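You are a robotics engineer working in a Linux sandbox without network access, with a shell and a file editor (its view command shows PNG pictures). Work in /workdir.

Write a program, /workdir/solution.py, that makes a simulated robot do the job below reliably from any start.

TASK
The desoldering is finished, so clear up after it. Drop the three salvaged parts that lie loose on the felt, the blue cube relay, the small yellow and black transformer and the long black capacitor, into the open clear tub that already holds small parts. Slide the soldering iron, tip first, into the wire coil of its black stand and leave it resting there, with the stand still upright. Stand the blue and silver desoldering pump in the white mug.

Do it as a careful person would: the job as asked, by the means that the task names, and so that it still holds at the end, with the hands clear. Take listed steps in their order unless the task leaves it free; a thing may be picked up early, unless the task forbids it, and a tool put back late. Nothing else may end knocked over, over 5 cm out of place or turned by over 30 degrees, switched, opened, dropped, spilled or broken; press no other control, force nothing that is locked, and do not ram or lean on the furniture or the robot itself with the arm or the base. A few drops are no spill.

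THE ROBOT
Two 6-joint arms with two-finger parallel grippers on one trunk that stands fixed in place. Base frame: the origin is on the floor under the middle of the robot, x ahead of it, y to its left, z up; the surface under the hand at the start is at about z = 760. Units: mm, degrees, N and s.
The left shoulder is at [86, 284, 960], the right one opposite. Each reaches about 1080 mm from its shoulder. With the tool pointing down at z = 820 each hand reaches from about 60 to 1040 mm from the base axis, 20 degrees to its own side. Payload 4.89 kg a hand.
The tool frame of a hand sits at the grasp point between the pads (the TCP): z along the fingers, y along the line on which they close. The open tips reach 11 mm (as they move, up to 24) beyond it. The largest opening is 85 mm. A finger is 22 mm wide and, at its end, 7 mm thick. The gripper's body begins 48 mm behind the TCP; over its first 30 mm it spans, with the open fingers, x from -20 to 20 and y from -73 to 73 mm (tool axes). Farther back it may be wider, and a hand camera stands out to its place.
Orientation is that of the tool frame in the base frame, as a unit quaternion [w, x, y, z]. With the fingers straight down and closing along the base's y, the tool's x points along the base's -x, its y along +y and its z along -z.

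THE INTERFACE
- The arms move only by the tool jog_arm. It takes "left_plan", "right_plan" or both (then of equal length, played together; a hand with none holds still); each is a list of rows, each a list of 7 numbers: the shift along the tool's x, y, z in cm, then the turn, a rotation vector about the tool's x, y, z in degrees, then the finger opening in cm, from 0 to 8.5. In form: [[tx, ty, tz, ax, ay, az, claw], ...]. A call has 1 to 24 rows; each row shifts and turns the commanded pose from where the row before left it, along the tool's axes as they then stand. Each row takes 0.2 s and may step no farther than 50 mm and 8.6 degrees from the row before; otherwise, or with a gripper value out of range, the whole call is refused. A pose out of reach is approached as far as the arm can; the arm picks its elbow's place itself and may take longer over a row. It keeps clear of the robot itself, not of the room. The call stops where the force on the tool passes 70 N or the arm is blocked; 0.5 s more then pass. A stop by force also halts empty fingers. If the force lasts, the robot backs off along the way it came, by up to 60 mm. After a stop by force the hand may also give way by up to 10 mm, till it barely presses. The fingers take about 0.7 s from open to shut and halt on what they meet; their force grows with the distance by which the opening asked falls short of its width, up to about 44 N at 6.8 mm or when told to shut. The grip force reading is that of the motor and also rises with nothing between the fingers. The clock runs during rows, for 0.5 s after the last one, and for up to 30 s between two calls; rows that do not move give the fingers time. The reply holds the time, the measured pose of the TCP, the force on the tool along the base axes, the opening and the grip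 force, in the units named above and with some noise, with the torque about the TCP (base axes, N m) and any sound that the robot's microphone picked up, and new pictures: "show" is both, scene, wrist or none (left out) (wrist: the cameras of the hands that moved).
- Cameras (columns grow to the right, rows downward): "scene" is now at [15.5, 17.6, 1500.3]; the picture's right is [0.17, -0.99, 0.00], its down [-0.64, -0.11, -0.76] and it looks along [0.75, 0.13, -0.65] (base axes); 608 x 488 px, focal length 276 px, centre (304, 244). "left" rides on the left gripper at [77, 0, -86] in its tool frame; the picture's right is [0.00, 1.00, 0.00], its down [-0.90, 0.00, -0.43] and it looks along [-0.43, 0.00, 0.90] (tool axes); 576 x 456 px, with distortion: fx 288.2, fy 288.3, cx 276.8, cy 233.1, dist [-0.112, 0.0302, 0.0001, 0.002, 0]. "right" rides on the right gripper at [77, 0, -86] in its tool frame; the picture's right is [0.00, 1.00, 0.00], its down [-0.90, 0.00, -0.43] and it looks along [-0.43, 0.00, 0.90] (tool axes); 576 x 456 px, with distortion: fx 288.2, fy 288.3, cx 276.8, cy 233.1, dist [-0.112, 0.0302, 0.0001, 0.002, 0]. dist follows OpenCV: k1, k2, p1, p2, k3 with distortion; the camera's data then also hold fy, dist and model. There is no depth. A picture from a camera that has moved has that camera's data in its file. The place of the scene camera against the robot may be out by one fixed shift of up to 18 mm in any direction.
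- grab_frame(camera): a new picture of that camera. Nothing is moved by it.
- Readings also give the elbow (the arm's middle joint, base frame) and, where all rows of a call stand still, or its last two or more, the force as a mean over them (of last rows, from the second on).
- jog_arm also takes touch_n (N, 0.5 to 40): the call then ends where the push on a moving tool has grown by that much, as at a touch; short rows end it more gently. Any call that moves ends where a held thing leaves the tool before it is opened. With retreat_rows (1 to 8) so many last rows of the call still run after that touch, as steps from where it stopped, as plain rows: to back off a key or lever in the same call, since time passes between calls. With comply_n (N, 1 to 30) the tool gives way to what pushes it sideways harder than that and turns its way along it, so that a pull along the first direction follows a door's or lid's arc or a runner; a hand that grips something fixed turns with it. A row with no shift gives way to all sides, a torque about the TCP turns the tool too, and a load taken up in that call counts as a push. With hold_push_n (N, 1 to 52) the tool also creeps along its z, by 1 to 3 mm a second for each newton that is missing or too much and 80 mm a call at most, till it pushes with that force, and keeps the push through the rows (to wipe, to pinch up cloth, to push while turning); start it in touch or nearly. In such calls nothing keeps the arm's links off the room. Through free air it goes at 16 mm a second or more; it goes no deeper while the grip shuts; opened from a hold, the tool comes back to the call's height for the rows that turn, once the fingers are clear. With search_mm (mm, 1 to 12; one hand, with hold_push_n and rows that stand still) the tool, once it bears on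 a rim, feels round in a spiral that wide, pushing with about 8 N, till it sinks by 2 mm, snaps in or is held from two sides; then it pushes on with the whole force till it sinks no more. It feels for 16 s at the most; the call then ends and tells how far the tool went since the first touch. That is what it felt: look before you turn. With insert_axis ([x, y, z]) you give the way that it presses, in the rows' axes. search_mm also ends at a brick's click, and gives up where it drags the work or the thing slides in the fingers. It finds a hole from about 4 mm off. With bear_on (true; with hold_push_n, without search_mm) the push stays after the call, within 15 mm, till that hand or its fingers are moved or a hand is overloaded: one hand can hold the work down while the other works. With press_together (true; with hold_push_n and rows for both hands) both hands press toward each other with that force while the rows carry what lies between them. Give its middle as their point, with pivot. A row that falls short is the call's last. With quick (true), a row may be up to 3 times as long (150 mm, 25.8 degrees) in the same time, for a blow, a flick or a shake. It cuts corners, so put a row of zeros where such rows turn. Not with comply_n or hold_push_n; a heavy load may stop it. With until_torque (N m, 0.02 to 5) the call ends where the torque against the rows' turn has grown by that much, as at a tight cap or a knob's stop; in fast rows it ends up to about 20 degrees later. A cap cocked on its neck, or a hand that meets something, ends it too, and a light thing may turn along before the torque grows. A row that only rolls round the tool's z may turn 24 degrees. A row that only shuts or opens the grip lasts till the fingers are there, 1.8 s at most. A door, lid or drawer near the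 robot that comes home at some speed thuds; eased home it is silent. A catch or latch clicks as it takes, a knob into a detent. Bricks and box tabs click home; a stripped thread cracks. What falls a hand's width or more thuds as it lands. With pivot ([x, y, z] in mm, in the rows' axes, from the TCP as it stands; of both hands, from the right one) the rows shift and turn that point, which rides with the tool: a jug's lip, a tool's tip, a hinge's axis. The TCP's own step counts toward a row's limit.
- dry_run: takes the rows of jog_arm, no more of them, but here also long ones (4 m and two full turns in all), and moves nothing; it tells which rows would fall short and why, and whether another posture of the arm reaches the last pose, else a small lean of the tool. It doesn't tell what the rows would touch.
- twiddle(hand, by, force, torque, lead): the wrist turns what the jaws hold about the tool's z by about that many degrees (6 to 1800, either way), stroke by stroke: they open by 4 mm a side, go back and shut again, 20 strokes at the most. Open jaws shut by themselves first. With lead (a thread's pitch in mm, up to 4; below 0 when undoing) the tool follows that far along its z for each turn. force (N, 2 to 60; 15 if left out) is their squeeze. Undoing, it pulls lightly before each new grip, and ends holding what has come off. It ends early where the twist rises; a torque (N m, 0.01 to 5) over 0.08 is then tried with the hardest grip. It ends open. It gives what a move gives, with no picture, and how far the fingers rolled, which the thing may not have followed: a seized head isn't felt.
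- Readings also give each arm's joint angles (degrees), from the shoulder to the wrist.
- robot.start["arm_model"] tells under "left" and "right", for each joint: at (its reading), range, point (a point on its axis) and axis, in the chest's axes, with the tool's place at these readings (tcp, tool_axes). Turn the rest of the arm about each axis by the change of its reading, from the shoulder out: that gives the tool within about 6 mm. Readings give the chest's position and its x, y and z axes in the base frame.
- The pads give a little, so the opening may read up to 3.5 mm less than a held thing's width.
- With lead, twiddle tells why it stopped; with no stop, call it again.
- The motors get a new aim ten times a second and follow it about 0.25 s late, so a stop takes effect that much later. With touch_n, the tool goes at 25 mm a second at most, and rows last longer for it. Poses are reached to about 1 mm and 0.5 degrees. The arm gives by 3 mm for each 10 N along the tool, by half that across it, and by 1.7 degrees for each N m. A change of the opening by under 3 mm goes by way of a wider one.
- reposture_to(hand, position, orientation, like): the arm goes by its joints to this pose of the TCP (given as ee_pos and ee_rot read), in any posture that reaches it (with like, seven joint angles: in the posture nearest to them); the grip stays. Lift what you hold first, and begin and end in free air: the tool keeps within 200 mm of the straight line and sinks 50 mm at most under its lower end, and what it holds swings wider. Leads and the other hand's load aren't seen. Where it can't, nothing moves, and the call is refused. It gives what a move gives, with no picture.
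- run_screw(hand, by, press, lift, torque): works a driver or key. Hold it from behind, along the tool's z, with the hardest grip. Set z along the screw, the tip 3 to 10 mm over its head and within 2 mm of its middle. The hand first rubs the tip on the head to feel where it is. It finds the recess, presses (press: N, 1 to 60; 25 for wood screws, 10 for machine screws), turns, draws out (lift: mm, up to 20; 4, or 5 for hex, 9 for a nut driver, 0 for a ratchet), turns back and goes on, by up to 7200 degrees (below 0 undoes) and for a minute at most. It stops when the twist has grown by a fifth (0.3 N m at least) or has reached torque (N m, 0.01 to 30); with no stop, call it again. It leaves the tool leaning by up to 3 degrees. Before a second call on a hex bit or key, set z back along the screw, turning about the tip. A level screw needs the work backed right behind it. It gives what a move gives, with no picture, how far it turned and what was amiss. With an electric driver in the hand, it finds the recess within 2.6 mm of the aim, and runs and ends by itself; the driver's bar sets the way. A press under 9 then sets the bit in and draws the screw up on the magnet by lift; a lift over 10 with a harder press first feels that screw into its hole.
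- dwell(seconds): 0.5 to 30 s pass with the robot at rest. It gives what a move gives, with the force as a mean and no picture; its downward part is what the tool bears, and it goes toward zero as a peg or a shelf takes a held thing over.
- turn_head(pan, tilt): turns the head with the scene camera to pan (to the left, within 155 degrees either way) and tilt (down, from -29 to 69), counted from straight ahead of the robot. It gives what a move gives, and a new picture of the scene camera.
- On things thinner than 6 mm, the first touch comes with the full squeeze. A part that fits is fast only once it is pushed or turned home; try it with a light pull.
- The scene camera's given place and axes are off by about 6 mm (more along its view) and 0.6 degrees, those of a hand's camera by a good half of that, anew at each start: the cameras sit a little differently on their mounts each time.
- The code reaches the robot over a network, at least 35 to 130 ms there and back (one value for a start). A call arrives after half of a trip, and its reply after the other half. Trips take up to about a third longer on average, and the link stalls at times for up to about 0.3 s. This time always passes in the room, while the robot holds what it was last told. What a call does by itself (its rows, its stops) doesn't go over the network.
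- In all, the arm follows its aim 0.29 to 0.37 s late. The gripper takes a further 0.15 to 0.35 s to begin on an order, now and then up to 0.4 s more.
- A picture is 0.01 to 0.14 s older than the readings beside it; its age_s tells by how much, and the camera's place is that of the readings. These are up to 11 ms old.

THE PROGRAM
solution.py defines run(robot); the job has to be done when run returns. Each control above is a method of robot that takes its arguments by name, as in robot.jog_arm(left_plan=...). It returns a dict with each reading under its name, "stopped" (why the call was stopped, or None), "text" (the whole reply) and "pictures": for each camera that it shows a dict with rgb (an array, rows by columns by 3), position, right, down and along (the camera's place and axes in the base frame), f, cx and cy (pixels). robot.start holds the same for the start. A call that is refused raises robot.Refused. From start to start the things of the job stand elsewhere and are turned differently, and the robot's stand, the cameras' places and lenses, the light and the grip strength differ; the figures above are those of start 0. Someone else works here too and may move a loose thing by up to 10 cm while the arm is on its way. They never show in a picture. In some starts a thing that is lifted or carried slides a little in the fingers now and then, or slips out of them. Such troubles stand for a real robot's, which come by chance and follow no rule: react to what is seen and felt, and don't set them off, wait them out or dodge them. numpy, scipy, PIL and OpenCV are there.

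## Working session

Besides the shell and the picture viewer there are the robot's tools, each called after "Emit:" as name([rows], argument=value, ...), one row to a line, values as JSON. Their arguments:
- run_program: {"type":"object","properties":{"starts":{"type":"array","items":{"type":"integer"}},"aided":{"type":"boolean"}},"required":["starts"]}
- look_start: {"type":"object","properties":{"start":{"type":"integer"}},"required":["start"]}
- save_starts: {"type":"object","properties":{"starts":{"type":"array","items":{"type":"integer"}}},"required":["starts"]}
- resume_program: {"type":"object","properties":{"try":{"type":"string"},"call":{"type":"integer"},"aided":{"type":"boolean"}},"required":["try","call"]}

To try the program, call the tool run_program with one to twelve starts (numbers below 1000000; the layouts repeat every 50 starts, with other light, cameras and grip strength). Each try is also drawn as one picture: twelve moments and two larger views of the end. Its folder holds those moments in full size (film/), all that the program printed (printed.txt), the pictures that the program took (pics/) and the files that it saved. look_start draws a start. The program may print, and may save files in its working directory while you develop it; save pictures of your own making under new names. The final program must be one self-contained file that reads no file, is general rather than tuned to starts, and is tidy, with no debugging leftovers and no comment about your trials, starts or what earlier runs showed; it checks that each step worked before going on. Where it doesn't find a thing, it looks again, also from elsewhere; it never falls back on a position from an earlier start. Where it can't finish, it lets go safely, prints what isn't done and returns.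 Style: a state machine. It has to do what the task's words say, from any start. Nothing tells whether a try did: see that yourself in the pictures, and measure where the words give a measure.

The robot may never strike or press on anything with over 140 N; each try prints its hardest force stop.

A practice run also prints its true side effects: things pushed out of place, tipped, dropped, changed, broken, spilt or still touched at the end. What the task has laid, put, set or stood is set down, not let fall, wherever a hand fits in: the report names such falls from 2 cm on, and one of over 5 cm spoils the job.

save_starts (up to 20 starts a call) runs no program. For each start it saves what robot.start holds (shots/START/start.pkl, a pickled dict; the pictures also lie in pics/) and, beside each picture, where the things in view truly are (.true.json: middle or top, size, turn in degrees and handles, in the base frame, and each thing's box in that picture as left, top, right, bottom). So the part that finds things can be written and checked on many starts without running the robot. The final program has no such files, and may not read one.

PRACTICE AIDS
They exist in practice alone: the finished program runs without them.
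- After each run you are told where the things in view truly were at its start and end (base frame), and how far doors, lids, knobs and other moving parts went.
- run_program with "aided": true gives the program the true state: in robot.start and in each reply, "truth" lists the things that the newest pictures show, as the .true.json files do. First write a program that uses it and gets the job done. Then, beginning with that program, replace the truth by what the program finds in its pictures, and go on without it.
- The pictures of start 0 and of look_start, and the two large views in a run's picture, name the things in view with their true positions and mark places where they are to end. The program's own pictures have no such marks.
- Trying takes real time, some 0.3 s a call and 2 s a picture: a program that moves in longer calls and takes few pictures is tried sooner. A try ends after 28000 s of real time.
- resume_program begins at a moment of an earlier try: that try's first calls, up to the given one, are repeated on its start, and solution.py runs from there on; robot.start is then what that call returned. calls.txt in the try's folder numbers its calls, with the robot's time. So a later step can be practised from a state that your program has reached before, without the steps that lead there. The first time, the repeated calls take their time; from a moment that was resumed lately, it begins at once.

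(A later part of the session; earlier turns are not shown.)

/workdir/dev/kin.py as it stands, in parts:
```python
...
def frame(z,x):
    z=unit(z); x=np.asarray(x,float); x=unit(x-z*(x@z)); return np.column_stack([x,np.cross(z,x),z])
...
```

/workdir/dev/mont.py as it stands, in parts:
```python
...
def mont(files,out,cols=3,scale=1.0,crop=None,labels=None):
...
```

View /workdir/view/a.png

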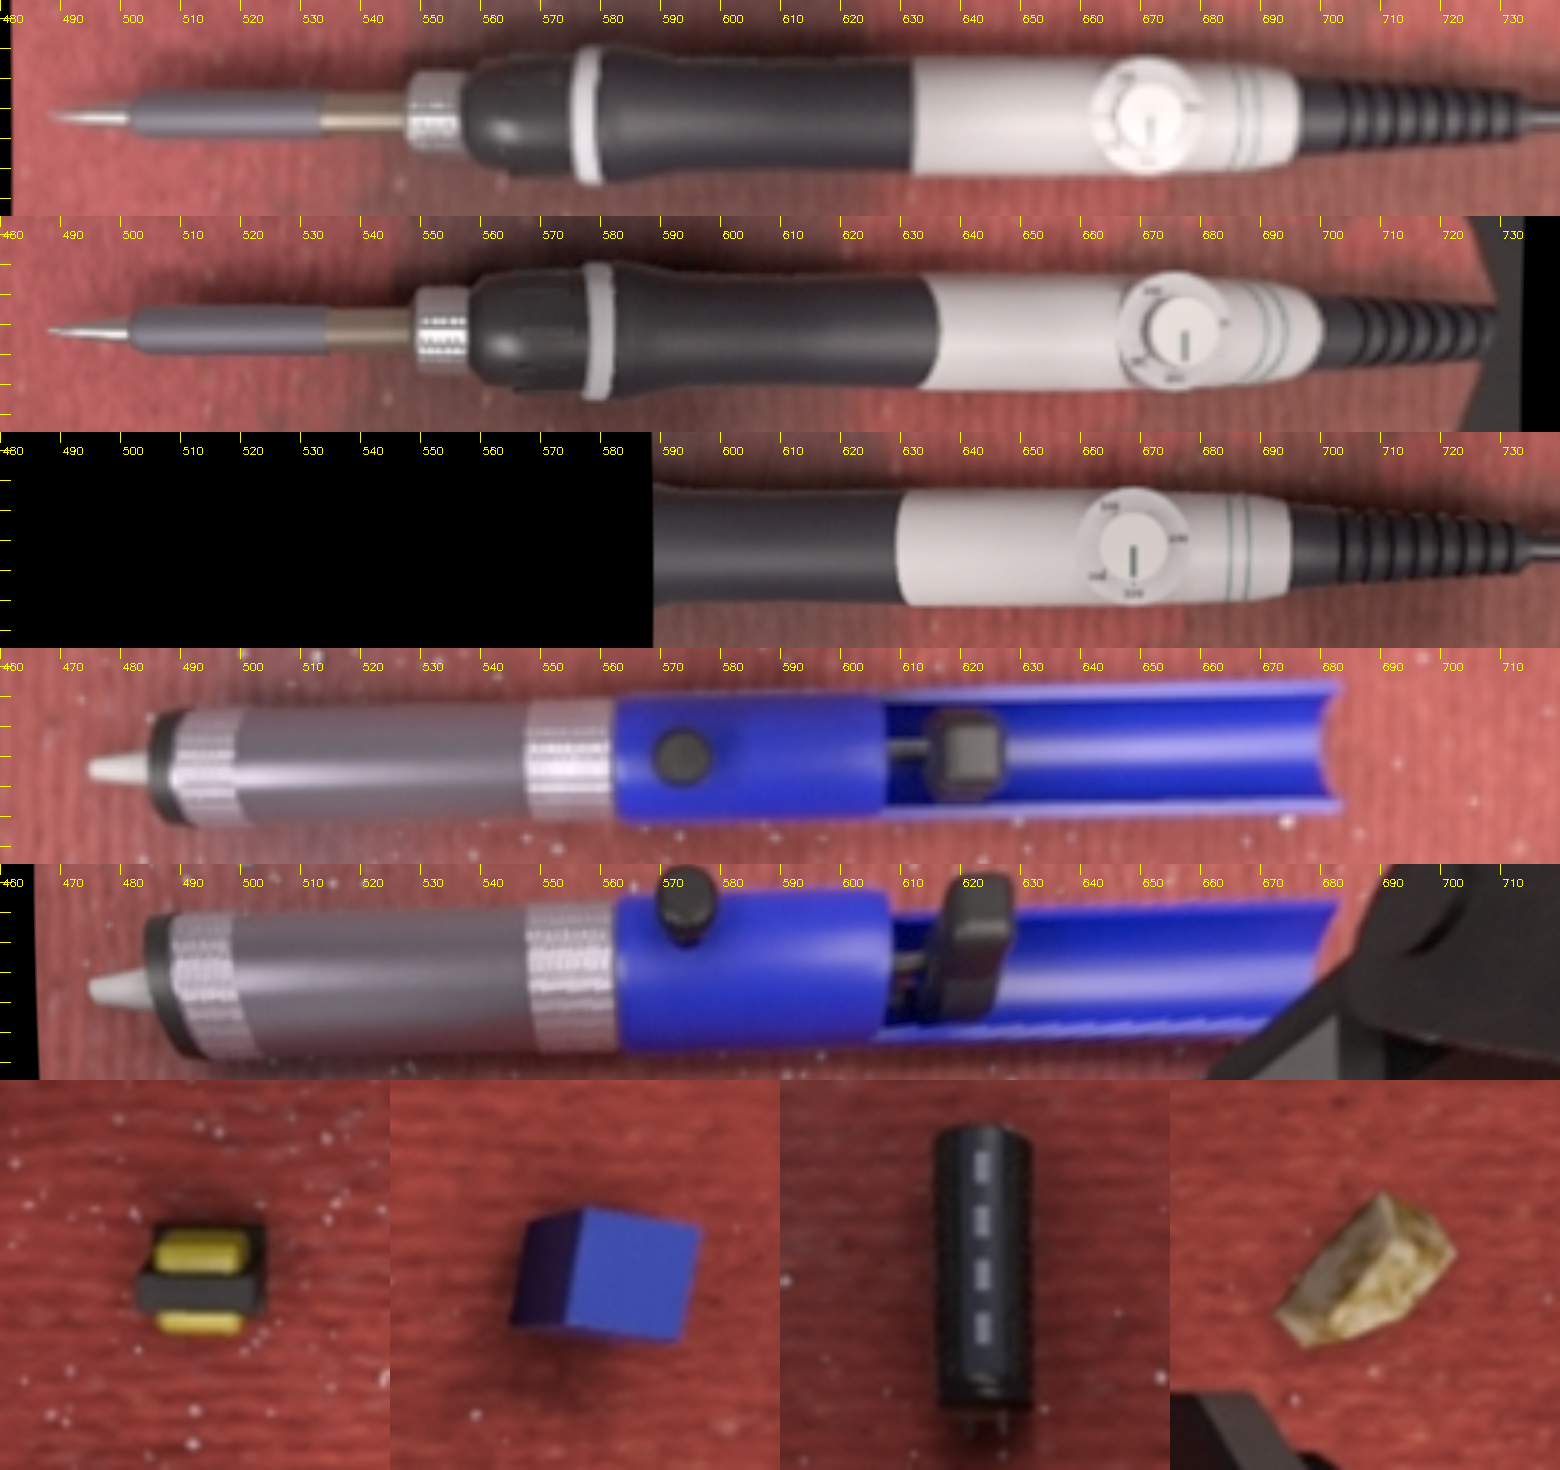

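```bash
cd /workdir
mkdir -p src; cat > src/a_base.py <<'E'
"""Clear up after desoldering: parts into the tub, iron into its stand, pump into the mug.

The hand cameras survey the bench and are calibrated on the felt's pattern. Each thing is found
by laying a model of its shape and colours over the pictures, and is looked at again just
before it is touched. A model of the arms keeps every move clear of what was seen. Units: mm,
degrees and N.
"""
import itertools

import cv2
import numpy as np
from scipy import ndimage
from scipy.optimize import least_squares
from scipy.spatial.transform import Rotation

TABLE = 760.0
HANDS = ('left', 'right')
UP = np.array([0.0, 0.0, 1.0])


class Trouble(Exception):
    """A step did not work out."""


# ---------------------------------------------------------------- geometry

def unit(v):
    v = np.asarray(v, float)
    return v / np.maximum(np.linalg.norm(v, axis=-1, keepdims=True), 1e-9)


def dot(a, b):
    return (a * b).sum(-1)


def heading(degrees):
    return np.array([np.cos(np.radians(degrees)), np.sin(np.radians(degrees)), 0.0])


def pose(position=(0, 0, 0), rotation=np.eye(3)):
    T = np.eye(4)
    T[:3, :3], T[:3, 3] = rotation, position
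    return T


def shift(x=0.0, y=0.0, z=0.0):
    return pose((x, y, z))


def turn(x=0.0, y=0.0, z=0.0):
    """The pose that only turns, by this rotation vector."""
    return pose(rotation=Rotation.from_rotvec([x, y, z], degrees=True).as_matrix())


def apply(T, points):
    return np.asarray(points, float) @ T[:3, :3].T + T[:3, 3]


def inverse(T):
    return pose(-T[:3, :3].T @ T[:3, 3], T[:3, :3].T)


def yaw_of(T):
    return float(np.degrees(np.arctan2(T[1, 0], T[0, 0])))


def gap(A, B):
    """Distance and angle between two poses."""
    cosine = (np.trace(A[:3, :3].T @ B[:3, :3]) - 1) / 2
    return np.linalg.norm(A[:3, 3] - B[:3, 3]), np.degrees(np.arccos(np.clip(cosine, -1, 1)))


def between(A, B, step=10.0, angle=3.0):
    """Poses on the straight way from A to B, with both ends."""
    distance, degrees = gap(A, B)
    t = np.linspace(0, 1, int(max(distance / step, degrees / angle)) + 2)[:, None]
    spin = Rotation.from_matrix(A[:3, :3].T @ B[:3, :3]).as_rotvec()
    T = np.tile(np.eye(4), (len(t), 1, 1))
    T[:, :3, :3] = A[:3, :3] @ Rotation.from_rotvec(spin * t).as_matrix()
    T[:, :3, 3] = A[:3, 3] + t * (B[:3, 3] - A[:3, 3])
    return T


def downward(yaw, pitch=0.0, roll=0.0):
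    """Fingers down with the camera towards `yaw`; pitch swings them towards the camera's side."""
    return turn(z=yaw) @ turn(x=180) @ turn(y=pitch) @ turn(x=roll)


def ring(radius, z=0.0, count=24):
    a = np.linspace(0, 2 * np.pi, count, endpoint=False)
    return np.column_stack([radius * np.cos(a), radius * np.sin(a), np.full(count, float(z))])


def box(xs, ys, zs):
    return np.array(list(itertools.product(xs, ys, zs)), float)


def beads(a, b, radius, count):
    """Balls (x, y, z, radius) strung from a to b."""
    return np.column_stack([np.linspace(a, b, count), np.broadcast_to(radius, count)])


def moved(T, balls):
    return np.column_stack([apply(T, balls[:, :3]), balls[:, 3]])


def floor_grid(x0, x1, y0, y1, z, step):
    X, Y = np.meshgrid(np.arange(x0, x1, step), np.arange(y0, y1, step), indexing='ij')
    return np.stack([X, Y, np.full(X.shape, z)], -1).astype(np.float32)

E
cat > src/b_arm.py <<'E'

# ---------------------------------------------------------------- the arms and their room

def finger_reach(opening):
    """How far the fingertips stand beyond the TCP."""
    return np.sqrt(57.5 ** 2 - (opening / 2 - 5.7) ** 2) - 33.0


def finger_balls(opening):
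    y, z = opening / 2 + 4, finger_reach(opening)
    return np.array([(x, s * y, z - back, 4.5) for s in (1, -1) for x in (-7, 7) for back in (4, 16)])


def hand_balls(opening):
    """The gripper behind its pads and the camera, as balls in the tool frame."""
    y, z = opening / 2, finger_reach(opening)
    half = [(6, y + 7, z - 31, 7), (-6, y + 7, z - 31, 7), (0, y + 17, z - 47, 15),
            (8, y / 2 + 8, -48, 12), (-8, y / 2 + 8, -48, 12), (0, 52, -66, 19), (0, 22, -84, 28)]
    middle = [(0, 0, -108, 40), (0, 0, -138, 42), (80, 0, -95, 26), (52, 0, -112, 24)]
    return np.array(half + [(a, -b, c, r) for a, b, c, r in half] + middle, float)


class Arm:
    """Kinematics of one arm; the right one is the mirror image of the left."""
    FOOT = np.array([60.0, 420.0, 960.0])
    UPPER, FORE, INSET, WRIST, TOOL = 425.0, 392.0, 134.0, 100.0, 242.0
    LOW = np.array([-110, -70, 14, -55, 22, -168])
    HIGH = np.array([110, 100, 150, 255, 158, 168])

    def __init__(self, hand):
        self.mirror = np.array([1.0, 1.0 if hand == 'left' else -1.0, 1.0])

    @staticmethod
    def plane(azimuth):
        c, s = np.cos(azimuth), np.sin(azimuth)
        return np.stack([c, s, 0 * c], -1), np.stack([-s, c, 0 * c], -1)

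    def joints(self, T):
        """Joint angles for tool poses; NaN where a pose is out of reach."""
        x, z = T[..., :3, 0] * self.mirror, T[..., :3, 2] * self.mirror
        wrist = T[..., :3, 3] * self.mirror - self.TOOL * z - self.FOOT
        with np.errstate(invalid='ignore'):
            azimuth = (np.arctan2(wrist[..., 1], wrist[..., 0])
                       + np.arcsin(self.INSET / np.hypot(wrist[..., 0], wrist[..., 1])))
            ahead, out = self.plane(azimuth)
            link = unit(np.cross(z, out))
            end = wrist - self.WRIST * link
            u, v = dot(end, ahead), end[..., 2]
            elbow = np.arccos((u * u + v * v - self.UPPER ** 2 - self.FORE ** 2) / (2 * self.UPPER * self.FORE))
            shoulder = np.arctan2(u, v) - np.arctan2(self.FORE * np.sin(elbow),
                                                     self.UPPER + self.FORE * np.cos(elbow))
            bend = shoulder + elbow - np.arctan2(dot(link, ahead), link[..., 2]) + np.pi / 2
            q = np.degrees(np.stack([-azimuth, shoulder, elbow, bend, np.arccos(np.clip(-dot(z, out), -1, 1)),
                                     np.arctan2(dot(np.cross(link, x), z), -dot(link, x))], -1))
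            q[..., 3] = (q[..., 3] + 76) % 360 - 76
        return q

    def slack(self, q):
        """Degrees left to the nearest joint limit."""
        return np.nan_to_num(np.minimum(q - self.LOW, self.HIGH - q).min(-1), nan=-99.0)

    def forward(self, q):
        """Tool poses and the balls of the arm's links for rows of joint angles."""
        q = np.radians(q)
        ahead, out = self.plane(-q[:, 0])

        def along(angle):
            return np.sin(angle)[:, None] * ahead + np.cos(angle)[:, None] * UP

        elbow = self.FOOT + self.UPPER * along(q[:, 1])
        end = elbow + self.FORE * along(q[:, 1] + q[:, 2])
        link = along(q[:, 1] + q[:, 2] - q[:, 3] + np.pi / 2)
        wrist = end - self.INSET * out + self.WRIST * link
        z = -np.cos(q[:, 4:5]) * out + np.sin(q[:, 4:5]) * np.cross(out, link)
        x = -np.cos(q[:, 5:]) * link + np.sin(q[:, 5:]) * np.cross(z, link)
        T = np.tile(np.eye(4), (len(q), 1, 1))
        T[:, :3, 0], T[:, :3, 2] = x * self.mirror, z * self.mirror
        T[:, :3, 1] = np.cross(T[:, :3, 2], T[:, :3, 0])
        T[:, :3, 3] = (wrist + self.TOOL * z) * self.mirror
        bones = [(self.FOOT - 138 * out, elbow - 138 * out, 58, 7), (elbow - 138 * out, elbow, 60, 3),
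                 (elbow - 7 * out, end - 7 * out, 45, 10), (end + 13 * out, end - 127 * out, 43, 5),
                 (wrist - 110 * link, wrist + 10 * link, 43, 4), (wrist - 20 * z, wrist + 80 * z, 43, 4)]
        centres = np.concatenate([np.linspace(a, b, n, axis=1) for a, b, _, n in bones], 1) * self.mirror
        radii = np.concatenate([np.full(n, r) for _, _, r, n in bones])
        return T, np.dstack([centres, np.broadcast_to(radii, centres.shape[:2])])


class Room:
    """What the arms must keep clear of: a height map of the bench, and balls for known things."""
    X0, X1, Y0, Y1, CELL, TALLEST = 200.0, 1240.0, -900.0, 900.0, 8.0, 392.0

    def __init__(self):
        self.field = None
        self.things = {}

    def carve(self, views):
        """Wherever a camera sees felt, the way to it is free; all else on the bench may be solid."""
        cells = floor_grid(self.X0, self.X1, self.Y0, self.Y1, TABLE, self.CELL)
        levels = np.arange(0.0, self.TALLEST + 1, self.CELL)
        self.height = np.full(cells.shape[:2], self.TALLEST)
        for level in levels[levels < 240][::-1]:
            for view in views:
                self.height[view.sample(view.bare, cells + level * UP) > 0.9] = level
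        parts, _ = ndimage.label(self.height == 0)
        felt = np.argwhere(parts == 1 + np.argmax(np.bincount(parts.ravel())[1:]))
        self.bench = np.zeros(self.height.shape, np.uint8)
        cv2.fillConvexPoly(self.bench, cv2.boxPoints(cv2.minAreaRect(felt[:, ::-1])).round().astype(np.int32), 1)
        self.height[ndimage.distance_transform_edt(self.bench) < 3] = 0
        self.cells = cells
        self.measure()

    def measure(self):
        """The distance from each place to the height map, which leaves known things to their balls."""
        height = self.height.copy()
        for balls in self.things.values():
            for x, y, _, radius in balls:
                height[(np.hypot(self.cells[..., 0] - x, self.cells[..., 1] - y) < radius + 30)
                       & (height < self.TALLEST)] = 0
        levels = np.arange(0.0, self.TALLEST + 200, self.CELL)
        free = (levels > height[..., None] - self.CELL) | (height[..., None] < 24)
        self.field = (ndimage.distance_transform_edt(free) * self.CELL - self.CELL / 2).astype(np.float32)

    def clearance(self, balls, others=(), ignore=()):
        """The free space around each of these balls."""
        centres = balls[..., :3]
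        if self.field is None:
            room = centres[..., 2] - TABLE - self.TALLEST
            room[centres[..., 0] < self.X0] = 200.0
        else:
            index = (centres - (self.X0, self.Y0, TABLE)) / self.CELL
            room = ndimage.map_coordinates(self.field, np.moveaxis(index, -1, 0), order=1, mode='nearest')
        solid = [b for name, b in self.things.items() if name not in ignore] + list(others)
        if solid:
            solid = np.concatenate(solid)
            square = dot(centres, centres)[..., None] + dot(solid[:, :3], solid[:, :3]) - 2 * centres @ solid[:, :3].T
            room = np.minimum(room, (np.sqrt(np.maximum(square, 0)) - solid[:, 3]).min(-1))
        return room - balls[..., 3]

E
cat > src/c_view.py <<'E'

# ---------------------------------------------------------------- pictures

def ramp(x, low, high):
    """0 at `low`, 1 at `high`, straight between them."""
    return np.clip((x - low) / (high - low), 0, 1).astype(np.float32)


class View:
    """A picture of a hand camera, with its lens, its place and what colour each pixel has."""

    def __init__(self, picture, hand, tool, opening, mount):
        self.rgb, self.hand, self.tool, self.opening = picture['rgb'], hand, tool, opening
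        self.focal = np.array([picture['f'], picture.get('fy', picture['f'])])
        self.centre = np.array([picture['cx'], picture['cy']])
        self.lens = np.array(picture.get('dist', np.zeros(5)), float)
        u, _, v = np.linalg.svd(np.column_stack([picture['right'], picture['down'], picture['along']]))
        self.given = pose(picture['position'], u @ v)
        self.correct(mount)
        self.classify()

    def correct(self, mount):
        """Take the camera to sit off its given place by this shift and turn."""
        self.place = self.given @ shift(*mount[:3]) @ turn(*mount[3:6])
        self.eye = self.place[:3, 3]

    def distort(self, x, y):
        k1, k2, p1, p2, k3 = self.lens
        r = x * x + y * y
        gain = 1 + r * (k1 + r * (k2 + r * k3))
        return x * gain + 2 * p1 * x * y + p2 * (r + 2 * x * x), y * gain + p1 * (r + 2 * y * y) + 2 * p2 * x * y

    def project(self, points):
        q = (points - self.eye) @ self.place[:3, :3]
        depth = np.maximum(q[..., 2], 1e-3)
        x, y = self.distort(np.clip(q[..., 0] / depth, -2, 2), np.clip(q[..., 1] / depth, -2, 2))
        return np.stack([x, y], -1) * self.focal + self.centre

    def on_plane(self, pixels, z):
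        """Where these pixels' rays meet the height z."""
        goal = (np.asarray(pixels, float) - self.centre) / self.focal
        x, y = goal[..., 0], goal[..., 1]
        for _ in range(8):
            a, b = self.distort(x, y)
            x, y = x + goal[..., 0] - a, y + goal[..., 1] - b
        ray = np.stack([x, y, np.ones_like(x)], -1) @ self.place[:3, :3].T
        return self.eye + ray * ((z - self.eye[2]) / ray[..., 2])[..., None]

    def sample(self, image, points):
        """The image's values where a grid of points shows in it; 0 outside."""
        return cv2.remap(image, self.project(points).astype(np.float32), None, cv2.INTER_LINEAR)

    def outline(self, solids):
        """The pixels that these convex solids cover."""
        mask = np.zeros(self.rgb.shape[:2], np.uint8)
        for points in solids:
            cv2.fillConvexPoly(mask, cv2.convexHull(self.project(points).round().astype(np.int32)), 1)
        return mask

    def classify(self):
        y, z = self.opening / 2, finger_reach(self.opening)
        fingers = [box((-22, 22), (-45, 45), (-76, -63))]
        for s in (1, -1):
            fingers += [box((-12, 12), (s * (y - 1), s * (y + 9)), (z + 1, z - 38)),
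                        np.vstack([box((-14, 14), (s * (y + 2), s * (y + 14)), [z - 30]),
                                   box((-20, 20), (s * (y + 2), s * (y + 33)), [z - 47]),
                                   box((-20, 20), (s * 6, s * 70), [-70])])]
        hidden = self.outline([apply(self.tool, f) for f in fingers])
        self.seen = 1 - cv2.dilate(hidden, np.ones((7, 7), np.uint8)).astype(np.float32)
        a = cv2.GaussianBlur(self.rgb, (0, 0), 0.8).astype(np.float32) + 3
        red = ((a[..., 0] > 1.35 * a[..., 1]) & (a[..., 0] > 1.35 * a[..., 2]) & (a[..., 0] > 40)).astype(np.uint8)
        _, parts, stats, _ = cv2.connectedComponentsWithStats(cv2.morphologyEx(red, cv2.MORPH_OPEN, np.ones((3, 3))))
        self.bare = (red * (stats[parts, cv2.CC_STAT_AREA] > 1500) * self.seen).astype(np.float32)

E
cat > src/e_robot.py <<'E'

# ---------------------------------------------------------------- moving and looking

class Body:
    """The robot, with moves that are checked against the room."""
    MARGIN = 12.0

    def __init__(self, robot):
        self.robot, self.state = robot, robot.start
        self.arms = {hand: Arm(hand) for hand in HANDS}
        self.claw = {hand: 85.0 for hand in HANDS}
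        self.load = {hand: np.zeros((0, 4)) for hand in HANDS}
        self.mounts = {hand: np.zeros(6) for hand in HANDS}
        self.room = Room()
        self.random = np.random.default_rng(0)

    def tool(self, hand):
        w, x, y, z = self.state[hand + '_ee_rot']
        return pose(self.state[hand + '_ee_pos'], Rotation.from_quat([x, y, z, w]).as_matrix())

    def joints(self, hand):
        return np.delete(np.array(self.state[hand + '_joint angles'], float), 2)

    def width(self, hand):
        return self.state[hand + '_width']

    def view(self, hand, picture):
        return View(picture, hand, self.tool(hand), self.width(hand), self.mounts[hand])

    def look(self, hand):
        return self.view(hand, self.robot.grab_frame(camera=hand)['pictures'][hand])

    def balls(self, hand, q, extra):
        """The balls of the links and those given in the tool frame, for rows of joint angles."""
        T, links = self.arms[hand].forward(q)
        centres = extra[:, :3] @ T[:, :3, :3].transpose(0, 2, 1) + T[:, None, :3, 3]
        return links, np.dstack([centres, np.broadcast_to(extra[:, 3], centres.shape[:2])])

    def clearance(self, hand, q, opening=None, load=None, ignore=(), pads=True):
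        """For rows of joint angles, the least free space around the arm, the hand and its load."""
        opening = self.width(hand) if opening is None else opening
        extra = [hand_balls(opening), self.load[hand] if load is None else load]
        links, front = self.balls(hand, q, np.vstack(extra + [finger_balls(opening)] * pads))
        other = HANDS[hand == 'left']
        rest = np.concatenate(self.balls(other, self.joints(other)[None], hand_balls(85.0)), 1)[0] + (0, 0, 0, 25)
        trunk = beads((0, 0, 700), (0, 0, 1560), 130, 9)
        space = [self.room.clearance(links, [rest]) - 8, links[:, 10:, 2] - links[:, 10:, 3] - TABLE - 30,
                 self.room.clearance(front, [rest, trunk], ignore), front[..., 2] - front[..., 3] - TABLE]
        camera = front[:, len(extra[0]) - 2:, None]
        space.append((np.linalg.norm(camera[..., :3] - links[:, None, 10:25, :3], axis=-1)
                      - camera[..., 3] - links[:, None, 10:25, 3]).min(-1))
        return np.concatenate(space, 1).min(1)

    def judge(self, hand, poses, **how):
        """The clearance at each of these tool poses; far below zero where one is out of reach."""
        arm = self.arms[hand]
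        q = arm.joints(np.asarray(poses))
        result = np.full(len(q), -999.0)
        reached = np.flatnonzero(arm.slack(q) > 0)
        for some in np.array_split(reached, len(reached) // 200 + 1):
            if len(some):
                result[some] = self.clearance(hand, q[some], **how)
        return result

    def route(self, hand, goal):
        """Joint angles along a free way to a tool pose, or None."""
        arm, here = self.arms[hand], self.tool(hand)
        ends = np.array([arm.joints(here), arm.joints(goal)])
        if np.isnan(ends).any():
            return None
        needed = min(self.MARGIN, self.clearance(hand, ends).min() - 1.0)
        rises = [(), (0, 40), (40, 40), (40, 0), (0, 100), (100, 0), (100, 100), (60, 180), (180, 60), (180, 180)]
        vias = [[arm.joints(shift(z=h) @ T) for h, T in zip(rise, (here, goal)) if h] for rise in rises]
        for spread in np.linspace(8, 45, 300):
            middles = [ends[0] + t * (ends[1] - ends[0]) for t in ((0.5,), (0.2, 0.8))[self.random.integers(2)]]
            jump = self.random.normal(0, spread, 6) * (0.6, 0.6, 0.6, 1, 1, 0.5) - (0, spread / 2, 0, 0, 0, 0)
            vias.append([np.clip(m + jump, arm.LOW, arm.HIGH) for m in middles])
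        for via in vias:
            stops = np.array([ends[0], *via, ends[1]])
            if np.isnan(stops).any():
                continue
            steps = [int(np.abs((b - a) / (1, 1, 1, 2, 2, 3)).max()) + 1 for a, b in zip(stops, stops[1:])]
            q = np.vstack([np.linspace(a, b, n, endpoint=False) for a, b, n in zip(stops, stops[1:], steps)]
                          + [ends[1]])
            if self.clearance(hand, q[::6]).min() >= needed and self.clearance(hand, q).min() >= needed:
                return q
        return None

    def follow(self, hand, poses, step, **options):
        """Jog through these poses, `step` mm a row at most. Returns why it stopped, or None."""
        stops = [poses[0]]
        for T, following in zip(poses[1:], list(poses[2:]) + [None]):
            distance, angle = (np.inf, 0) if following is None else gap(stops[-1], following)
            if distance > step or angle > min(8.0, step / 4):
                stops += list(between(stops[-1], T, step * 1.001, 8.01)[1:])
        rows = []
        for A, B in zip(stops, stops[1:]):
            D = inverse(A) @ B
            spin = Rotation.from_matrix(D[:3, :3]).as_rotvec(degrees=True)
            rows.append([float(v) for v in (*D[:3, 3] / 10, *spin, self.claw[hand] / 10)])
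        for some in np.array_split(np.array(rows), (len(rows) - 1) // 24 + 1):
            self.state = self.robot.jog_arm(**{hand + '_plan': some.tolist()}, **options)
            if self.state['stopped']:
                return self.state['stopped']
        return None

    def slide(self, hand, goal, step=15.0, **options):
        """Go straight to a pose. Returns why the move stopped, or None."""
        return self.follow(hand, [self.tool(hand), goal], step, **options)

    def settle(self, hand, goal):
        """Take out what is left between the tool and a pose close by."""
        distance, angle = gap(self.tool(hand), goal)
        if distance > 0.8 or angle > 0.4:
            self.slide(hand, goal)

    def travel(self, hand, goal, step=36.0):
        q = self.route(hand, goal)
        if q is None:
            raise Trouble(f'no free way for the {hand} hand')
        stopped = self.follow(hand, self.arms[hand].forward(q)[0], step)
        if stopped:
            raise Trouble(stopped)

    def set_claw(self, hand, opening):
        self.claw[hand] = float(np.clip(opening, 0, 85))
        self.state = self.robot.jog_arm(**{hand + '_plan': [[0] * 6 + [self.claw[hand] / 10]] * 2})

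E
cat > dev/build.py <<'E'
import sys,glob
parts=sorted(glob.glob('/workdir/src/*.py'))
txt='\n'.join(open(p).read().rstrip('\n')+'\n' for p in parts if not (len(sys.argv)>2 and p.split('/')[-1][0] in sys.argv[2]))
txt=txt.replace('\n\n\n\n','\n\n\n')
open('/workdir/dev/sol.py','w').write(txt)
if len(sys.argv)>1 and sys.argv[1]!='-': txt+='\n\n'+open(sys.argv[1]).read()
open('/workdir/solution.py','w').write(txt)
E
cat > dev/survey_run.py <<'E'
import pickle,time
def run(robot):
    b=Body(robot); log=[]
    def snap(h,tag):
        r=robot.grab_frame(camera=h); v=b.view(h,r['pictures'][h])
        log.append(dict(tag=tag,hand=h,pic=r['pictures'][h],tool=b.tool(h),opening=b.width(h),truth=r.get('truth'))); return v
    V=[b.view(h,robot.start['pictures'][h]) for h in HANDS]
    for h in HANDS:
        log.append(dict(tag='start',hand=h,pic=robot.start['pictures'][h],tool=b.tool(h),opening=b.width(h),truth=robot.start.get('truth')))
        T=b.tool(h); T[2,3]=1185; b.slide(h,T,36)
    for h,s in (('left',1),('right',-1)):
        b.travel(h,shift(480,s*330,1185)@downward(180))
    for h,s in (('left',1),('right',-1)):
        b.travel(h,shift(740,s*200,1185)@downward(s*-60)); V.append(snap(h,'far'))
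        b.travel(h,shift(480,s*250,1185)@downward(180,8)); V.append(snap(h,'near'))
    b.room.carve(V)
    for h,s in (('left',1),('right',-1)):
        for k,(x,y,z,yaw,pitch) in enumerate(((600,60,960,-90,-10),(640,-40,960,90,15))):
            c=[shift(x+dx,s*(y+dy),z+dz)@downward(s*yaw,pitch) for dz in (0,40,80,150) for dy in (0,-60,-120) for dx in (0,-80)]
            j=b.judge(h,c); ok=np.flatnonzero(j>25)
            if len(ok): b.travel(h,c[ok[0]]); V.append(snap(h,'low%d'%k))
            else: print('no view',h,k,j.max())
        b.travel(h,shift(400,s*380,1185)@downward(180))
    if abs(robot.start['left_ee_pos'][0]-433.8)<0.1:
        b.travel('right',shift(520,-130,1000)@downward(180))
        for op in (85,20):
            b.set_claw('right',op)
            T=shift(470,40,1060)@downward(-90,60); b.travel('left',T); snap('left','gripper'); snap('right','own')
        b.travel('right',shift(520,-130,1000)@downward(90)); snap('left','gripper')
    pickle.dump(log,open('log.pkl','wb'))
E
python3 dev/build.py dev/survey_run.py; cd dev; cat > t5.py <<'E'
from sol import *
import pickle,time
d=pickle.load(open('/workdir/shots/0/start.pkl','rb'))
class R: start=d
b=Body(R)
for h in HANDS:
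    q=b.joints(h); T,l=b.arms[h].forward(q[None]); print(gap(T[0],b.tool(h)), b.arms[h].joints(T[0])-q, d[h+'_elbow'], l[0,6:10].round())
    q=np.random.uniform(Arm.LOW,Arm.HIGH,(1000,6)); T,l=b.arms[h].forward(q); print(np.mean(np.abs(b.arms[h].joints(T)-q).max(1)<1e-4))
for h,s in (('left',1),('right',-1)):
    c=[shift(480,s*330,1185)@downward(180),shift(740,s*200,1185)@downward(s*-60),shift(480,s*250,1185)@downward(180,8),shift(400,s*380,1185)@downward(180)]
    print(b.judge(h,c),b.arms[h].joints(np.array(c)).round())
print(b.arms['left'].joints(shift(470,40,1060)@downward(-90,60)))
print(downward(180).round(2),downward(0,30).round(2))
E
python3 t5.py
```

```text
(np.float64(0.4497707847480053), np.float64(0.16205682886254774)) [ 1.77635684e-15 -7.10542736e-15  0.00000000e+00  0.00000000e+00
  0.00000000e+00  3.55271368e-15] [-68.4, 386.6, 1363.3] [[ -45.  259. 1364.   58.]
 [ -45.  259. 1364.   60.]
 [ -58.  327. 1364.   60.]
 [ -71.  395. 1364.   60.]]
0.813
(np.float64(0.36752431460736246), np.float64(0.05530615324741778)) [-7.10542736e-15 -1.06581410e-14  0.00000000e+00  0.00000000e+00
  0.00000000e+00 -7.10542736e-15] [156.3, -370.0, 1374.6] [[ 104. -251. 1371.   58.]
 [ 104. -251. 1371.   60.]
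 [ 131. -315. 1371.   60.]
 [ 158. -378. 1371.   60.]]
0.798
[21.44381428 21.44381428 20.53827289 21.44381428] [[ -6. -11.  94.  83.  90.  -6.]
 [  7.  32.  42.  74.  90. 127.]
 [  4.  -3.  85.  74.  89.   4.]
 [-16. -23. 102.  79.  90. -16.]]
[21.40192748 21.40192748 20.49679373 21.40192748] [[ -6. -11.  94.  83.  90.  -6.]
 [  7.  32.  42.  74.  90. 127.]
 [  4.  -3.  85.  74.  89.   4.]
 [-16. -23. 102.  79.  90. -16.]]
[ 5.00534533e+00 -9.85565336e-02  1.24052380e+02  1.32547290e+02
  3.03763048e+01  9.99354373e+01]
[[-1.  0.  0.  0.]
 [ 0.  1.  0.  0.]
 [ 0.  0. -1.  0.]
 [ 0.  0.  0.  1.]] [[ 0.87  0.    0.5   0.  ]
 [ 0.   -1.   -0.    0.  ]
 [ 0.5   0.   -0.87  0.  ]
 [ 0.    0.    0.    1.  ]]
```

Emit:
run_program(starts=[0,1,6], aided=true)

```text
start 0: the program ran to its end; ended at 78 s after 35 calls; force stops 0; side effects: none; picture: runs/004_start0/film.png
truly, at the start (base frame, mm): small yellow transformer middle [620.0, 230.0, 768.0], turned -90.0 degrees; clear parts tub middle [710.0, 212.0, 788.0], turned -28.0 degrees; blue relay middle [558.0, 350.0, 767.0], turned 83.0 degrees; long black capacitor middle [520.0, 220.0, 766.0], turned -90.0 degrees; soldering iron middle [612.0, -232.0, 771.0], turned 0.0 degrees; iron stand coil top [746.0, 23.0, 803.0], turned -117.0 degrees; blue desoldering pump middle [579.0, 121.0, 770.0], turned -1.0 degrees; mug middle [926.0, 190.0, 807.0], turned -136.0 degrees; soldering iron stand middle [749.0, 8.0, 818.0], turned -117.0 degrees; black speaker cabinet middle [661.0, 577.0, 945.0], turned -90.0 degrees; rosin lump middle [618.0, 350.0, 764.0], turned -90.0 degrees; desoldering pump release button middle [574.0, 121.0, 784.0], slid to -0.0 (shut 0.0, open 3.0); desoldering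 pump plunger middle [615.0, 120.0, 774.0], slid to 45.0 (shut 0.0, open 48.0); soldering iron heat dial middle [669.0, -232.0, 780.0], turned to 150.0 degrees (shut 0.0, open 250.0); brass wool middle [765.0, -150.0, 781.0], slid to -0.0 (shut 0.0, open 14.0); brass wool tip cleaner middle [765.0, -150.0, 775.0], turned -90.0 degrees
truly, at the end (base frame, mm): clear parts tub middle [710.0, 212.0, 788.0], turned -28.0 degrees; blue relay middle [558.0, 350.0, 767.0], turned 83.0 degrees; long black capacitor middle [520.0, 220.0, 766.0], turned -90.0 degrees; soldering iron middle [612.0, -232.0, 771.0], turned 0.0 degrees; iron stand coil top [746.0, 23.0, 803.0], turned -117.0 degrees; blue desoldering pump middle [579.0, 121.0, 770.0], turned -1.0 degrees; mug middle [926.0, 190.0, 807.0], turned -136.0 degrees; soldering iron stand middle [749.0, 8.0, 818.0], turned -117.0 degrees; soldering iron heat dial middle [669.0, -232.0, 780.0], turned to 150.0 degrees (shut 0.0, open 250.0); repair note middle [450.0, -173.0, 693.0]; solder slug middle [673.0, 25.0, 761.0], turned -140.0 degrees; brass wool middle [765.0, -150.0, 781.0], slid to -0.0 (shut 0.0, open 14.0); brass wool tip cleaner middle [765.0, -150.0, 775.0], turned -90.0 degrees; sealed fuse carton middle [462.0, -216.0, 670.0], turned -90.0 degrees; crumpled white plastic bag middle [432.0, -310.0, 706.0]; penlight battery middle [540.0, -420.0, 767.0], turned -82.0 degrees
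truly, parts that move: desoldering pump release button slides from 0 (shut) to 3 (open) mm: -0 at the start, -0 to -0 on the way, -0 at the end; desoldering pump plunger slides from 0 (shut) to 48 (open) mm: 45 at the start, 45 to 45 on the way, 45 at the end; soldering iron heat dial turns from 0 (shut) to 250 (open) degrees: 150 at the start, 150 to 150 on the way, 150 at the end; brass wool slides from 0 (shut) to 14 (open) mm: -0 at the start, -0 to -0 on the way, -0 at the end; tweezers leg turns from 0 (shut) to 5 (open) degrees: -0 at the start, -0 to -0 on the way, -0 at the end

start 1: the program ran to its end; ended at 60 s after 24 calls; force stops 0; side effects: none; picture: runs/004_start1/film.png
truly, at the start (base frame, mm): small yellow transformer middle [780.0, -80.0, 768.0], turned 90.0 degrees; clear parts tub middle [657.0, -217.0, 788.0], turned 163.0 degrees; blue relay middle [770.0, 71.0, 767.0], turned 178.0 degrees; long black capacitor middle [880.0, -70.0, 766.0], turned 90.0 degrees; soldering iron middle [912.0, 220.0, 771.0], turned -69.0 degrees; iron stand coil top [654.0, 127.0, 803.0], turned 63.0 degrees; blue desoldering pump middle [821.0, 23.0, 773.0], turned -170.0 degrees; mug middle [564.0, -34.0, 807.0], turned -5.0 degrees; soldering iron stand middle [651.0, 142.0, 818.0], turned 63.0 degrees; lid middle [515.0, -180.0, 812.0], turned 90.0 degrees; brass wool middle [635.0, 300.0, 781.0], slid to -0.0 (shut 0.0, open 14.0); brass wool tip cleaner middle [635.0, 300.0, 775.0], turned 90.0 degrees; lidded spare tub middle [515.0, -180.0, 787.0], turned 90.0 degrees; solder wire reel middle [548.0, 413.0, 774.0], turned 70.0 degrees; black flux brush middle [469.0, 272.0, 764.0], turned 93.0 degrees; black speaker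 cabinet middle [739.0, -427.0, 945.0], turned 90.0 degrees
truly, at the end (base frame, mm): small yellow transformer middle [780.0, -80.0, 768.0], turned 90.0 degrees; clear parts tub middle [657.0, -217.0, 788.0], turned 163.0 degrees; blue relay middle [770.0, 71.0, 767.0], turned 178.0 degrees; long black capacitor middle [880.0, -70.0, 766.0], turned 90.0 degrees; soldering iron middle [912.0, 220.0, 771.0], turned -69.0 degrees; iron stand coil top [654.0, 127.0, 803.0], turned 63.0 degrees; blue desoldering pump middle [821.0, 23.0, 773.0], turned -170.0 degrees; mug middle [564.0, -34.0, 807.0], turned -5.0 degrees; soldering iron stand middle [651.0, 142.0, 818.0], turned 63.0 degrees; blue box capacitor middle [367.0, 352.0, 770.0], turned 90.0 degrees; black relay middle [362.0, 327.0, 771.0], turned 90.0 degrees; sponge middle [510.0, -400.0, 776.0]; black speaker cabinet middle [739.0, -427.0, 945.0], turned 90.0 degrees; yellow taped choke middle [334.0, 310.0, 770.0], turned 90.0 degrees; green power supply board middle [350.0, 300.0, 769.0], turned 90.0 degrees; solder wire reel middle [548.0, 413.0, 774.0], turned 70.0 degrees
truly, parts that move: brass wool slides from 0 (shut) to 14 (open) mm: -0 at the start, -0 to -0 on the way, -0 at the end; desoldering pump release button slides from 0 (shut) to 3 (open) mm: -0 at the start, -0 to -0 on the way, -0 at the end; tweezers leg turns from 0 (shut) to 5 (open) degrees: -0 at the start, -0 to -0 on the way, -0 at the end; desoldering pump plunger slides from 0 (shut) to 48 (open) mm: 45 at the start, 45 to 45 on the way, 45 at the end

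start 6: the program ran to its end; ended at 58 s after 24 calls; force stops 0; side effects: none; picture: runs/004_start6/film.png
truly, at the start (base frame, mm): small yellow transformer middle [620.0, 230.0, 768.0], turned -90.0 degrees; clear parts tub middle [746.0, 367.0, 788.0], turned 71.0 degrees; blue relay middle [593.0, 310.0, 767.0], turned 55.0 degrees; long black capacitor middle [520.0, 220.0, 766.0], turned -90.0 degrees; soldering iron middle [567.0, -37.0, 771.0], turned 89.0 degrees; iron stand coil top [746.0, 23.0, 803.0], turned -117.0 degrees; blue desoldering pump middle [578.0, 145.0, 771.0], turned 3.0 degrees; mug middle [840.0, 177.0, 807.0], turned -60.0 degrees; soldering iron stand middle [749.0, 8.0, 818.0], turned -117.0 degrees; black speaker cabinet middle [661.0, 578.0, 945.0], turned -90.0 degrees; rosin lump middle [618.0, 350.0, 764.0], turned -90.0 degrees; soldering iron heat dial middle [568.0, 20.0, 780.0], turned to 150.0 degrees (shut 0.0, open 250.0); black capacitor middle [723.0, 350.0, 770.0], turned -164.0 degrees; dark green capacitor middle [736.0, 396.0, 770.0], turned 71.0 degrees; pale yellow disc capacitor middle [749.0, 389.0, 776.0], turned 90.0 degrees; dark purple capacitor middle [738.0, 371.0, 770.0], turned 121.0 degrees
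truly, at the end (base frame, mm): small yellow transformer middle [620.0, 230.0, 768.0], turned -90.0 degrees; clear parts tub middle [746.0, 367.0, 788.0], turned 71.0 degrees; blue relay middle [593.0, 310.0, 767.0], turned 55.0 degrees; long black capacitor middle [520.0, 220.0, 766.0], turned -90.0 degrees; soldering iron middle [567.0, -37.0, 771.0], turned 89.0 degrees; iron stand coil top [746.0, 23.0, 803.0], turned -117.0 degrees; blue desoldering pump middle [578.0, 145.0, 771.0], turned 3.0 degrees; mug middle [840.0, 177.0, 807.0], turned -60.0 degrees; soldering iron stand middle [749.0, 8.0, 818.0], turned -117.0 degrees; black speaker cabinet middle [661.0, 578.0, 945.0], turned -90.0 degrees; penlight battery middle [500.0, -420.0, 767.0], turned -90.0 degrees; penlight battery middle [540.0, -420.0, 767.0], turned -82.0 degrees
truly, parts that move: soldering iron heat dial turns from 0 (shut) to 250 (open) degrees: 150 at the start, 150 to 150 on the way, 150 at the end; brass wool slides from 0 (shut) to 14 (open) mm: -0 at the start, -0 to -0 on the way, -0 at the end; desoldering pump plunger slides from 0 (shut) to 48 (open) mm: 45 at the start, 45 to 45 on the way, 45 at the end; tweezers leg turns from 0 (shut) to 5 (open) degrees: -0 at the start, -0 to -0 on the way, -0 at the end; desoldering pump release button slides from 0 (shut) to 3 (open) mm: -0 at the start, -0 to -0 on the way, -0 at the end
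```

```bash
ls /workdir/runs
```

```text
003_start0
004_start0
004_start1
004_start6
```

```bash
cd /workdir/dev; cat > t6.py <<'E'
from sol import *
import pickle; from mont import mont
def load(run):
    L=pickle.load(open(f'/workdir/runs/{run}/log.pkl','rb'))
    return L,[View(l['pic'],l['hand'],l['tool'],l['opening'],np.zeros(6)) for l in L]
if __name__=='__main__':
    L,V=load('004_start0'); ims=[]
    for l,v in list(zip(L,V))[2:]:
        im=v.rgb[...,::-1].copy()
        cs,_=cv2.findContours((v.seen<.5).astype(np.uint8),cv2.RETR_LIST,cv2.CHAIN_APPROX_NONE); cv2.drawContours(im,cs,-1,(0,255,0),1)
        if l['tag']=='gripper':
            own=[m for m in L if m['tag']=='own']; k=len([1 for i in ims[8:]])
            T=shift(520,-130,1000)@downward(180 if k<4 else 90)
            op=85 if k==0 else 20
            im=(255*(v.rgb[...,::-1]/255.)**0.6).astype(np.uint8).copy()
            for b in moved(T,np.vstack([hand_balls(op),finger_balls(op)])):
                u=v.project(b[:3]); cv2.circle(im,tuple(u.astype(int)),int(b[3]*288/((b[:3]-v.eye)@v.place[:3,2])),(0,255,0),1)
        ims.append(im)
    print([l['tag'] for l in L])
    mont(ims[:8],'../view/a.png',4,0.7); mont([ims[i] for i in (8,10,12,11)],'../view/b.png',2,1.2)
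E
python3 t6.py
```

```text
['start', 'start', 'far', 'near', 'far', 'near', 'low0', 'low1', 'low0', 'low1', 'gripper', 'own', 'gripper', 'own', 'gripper']
```

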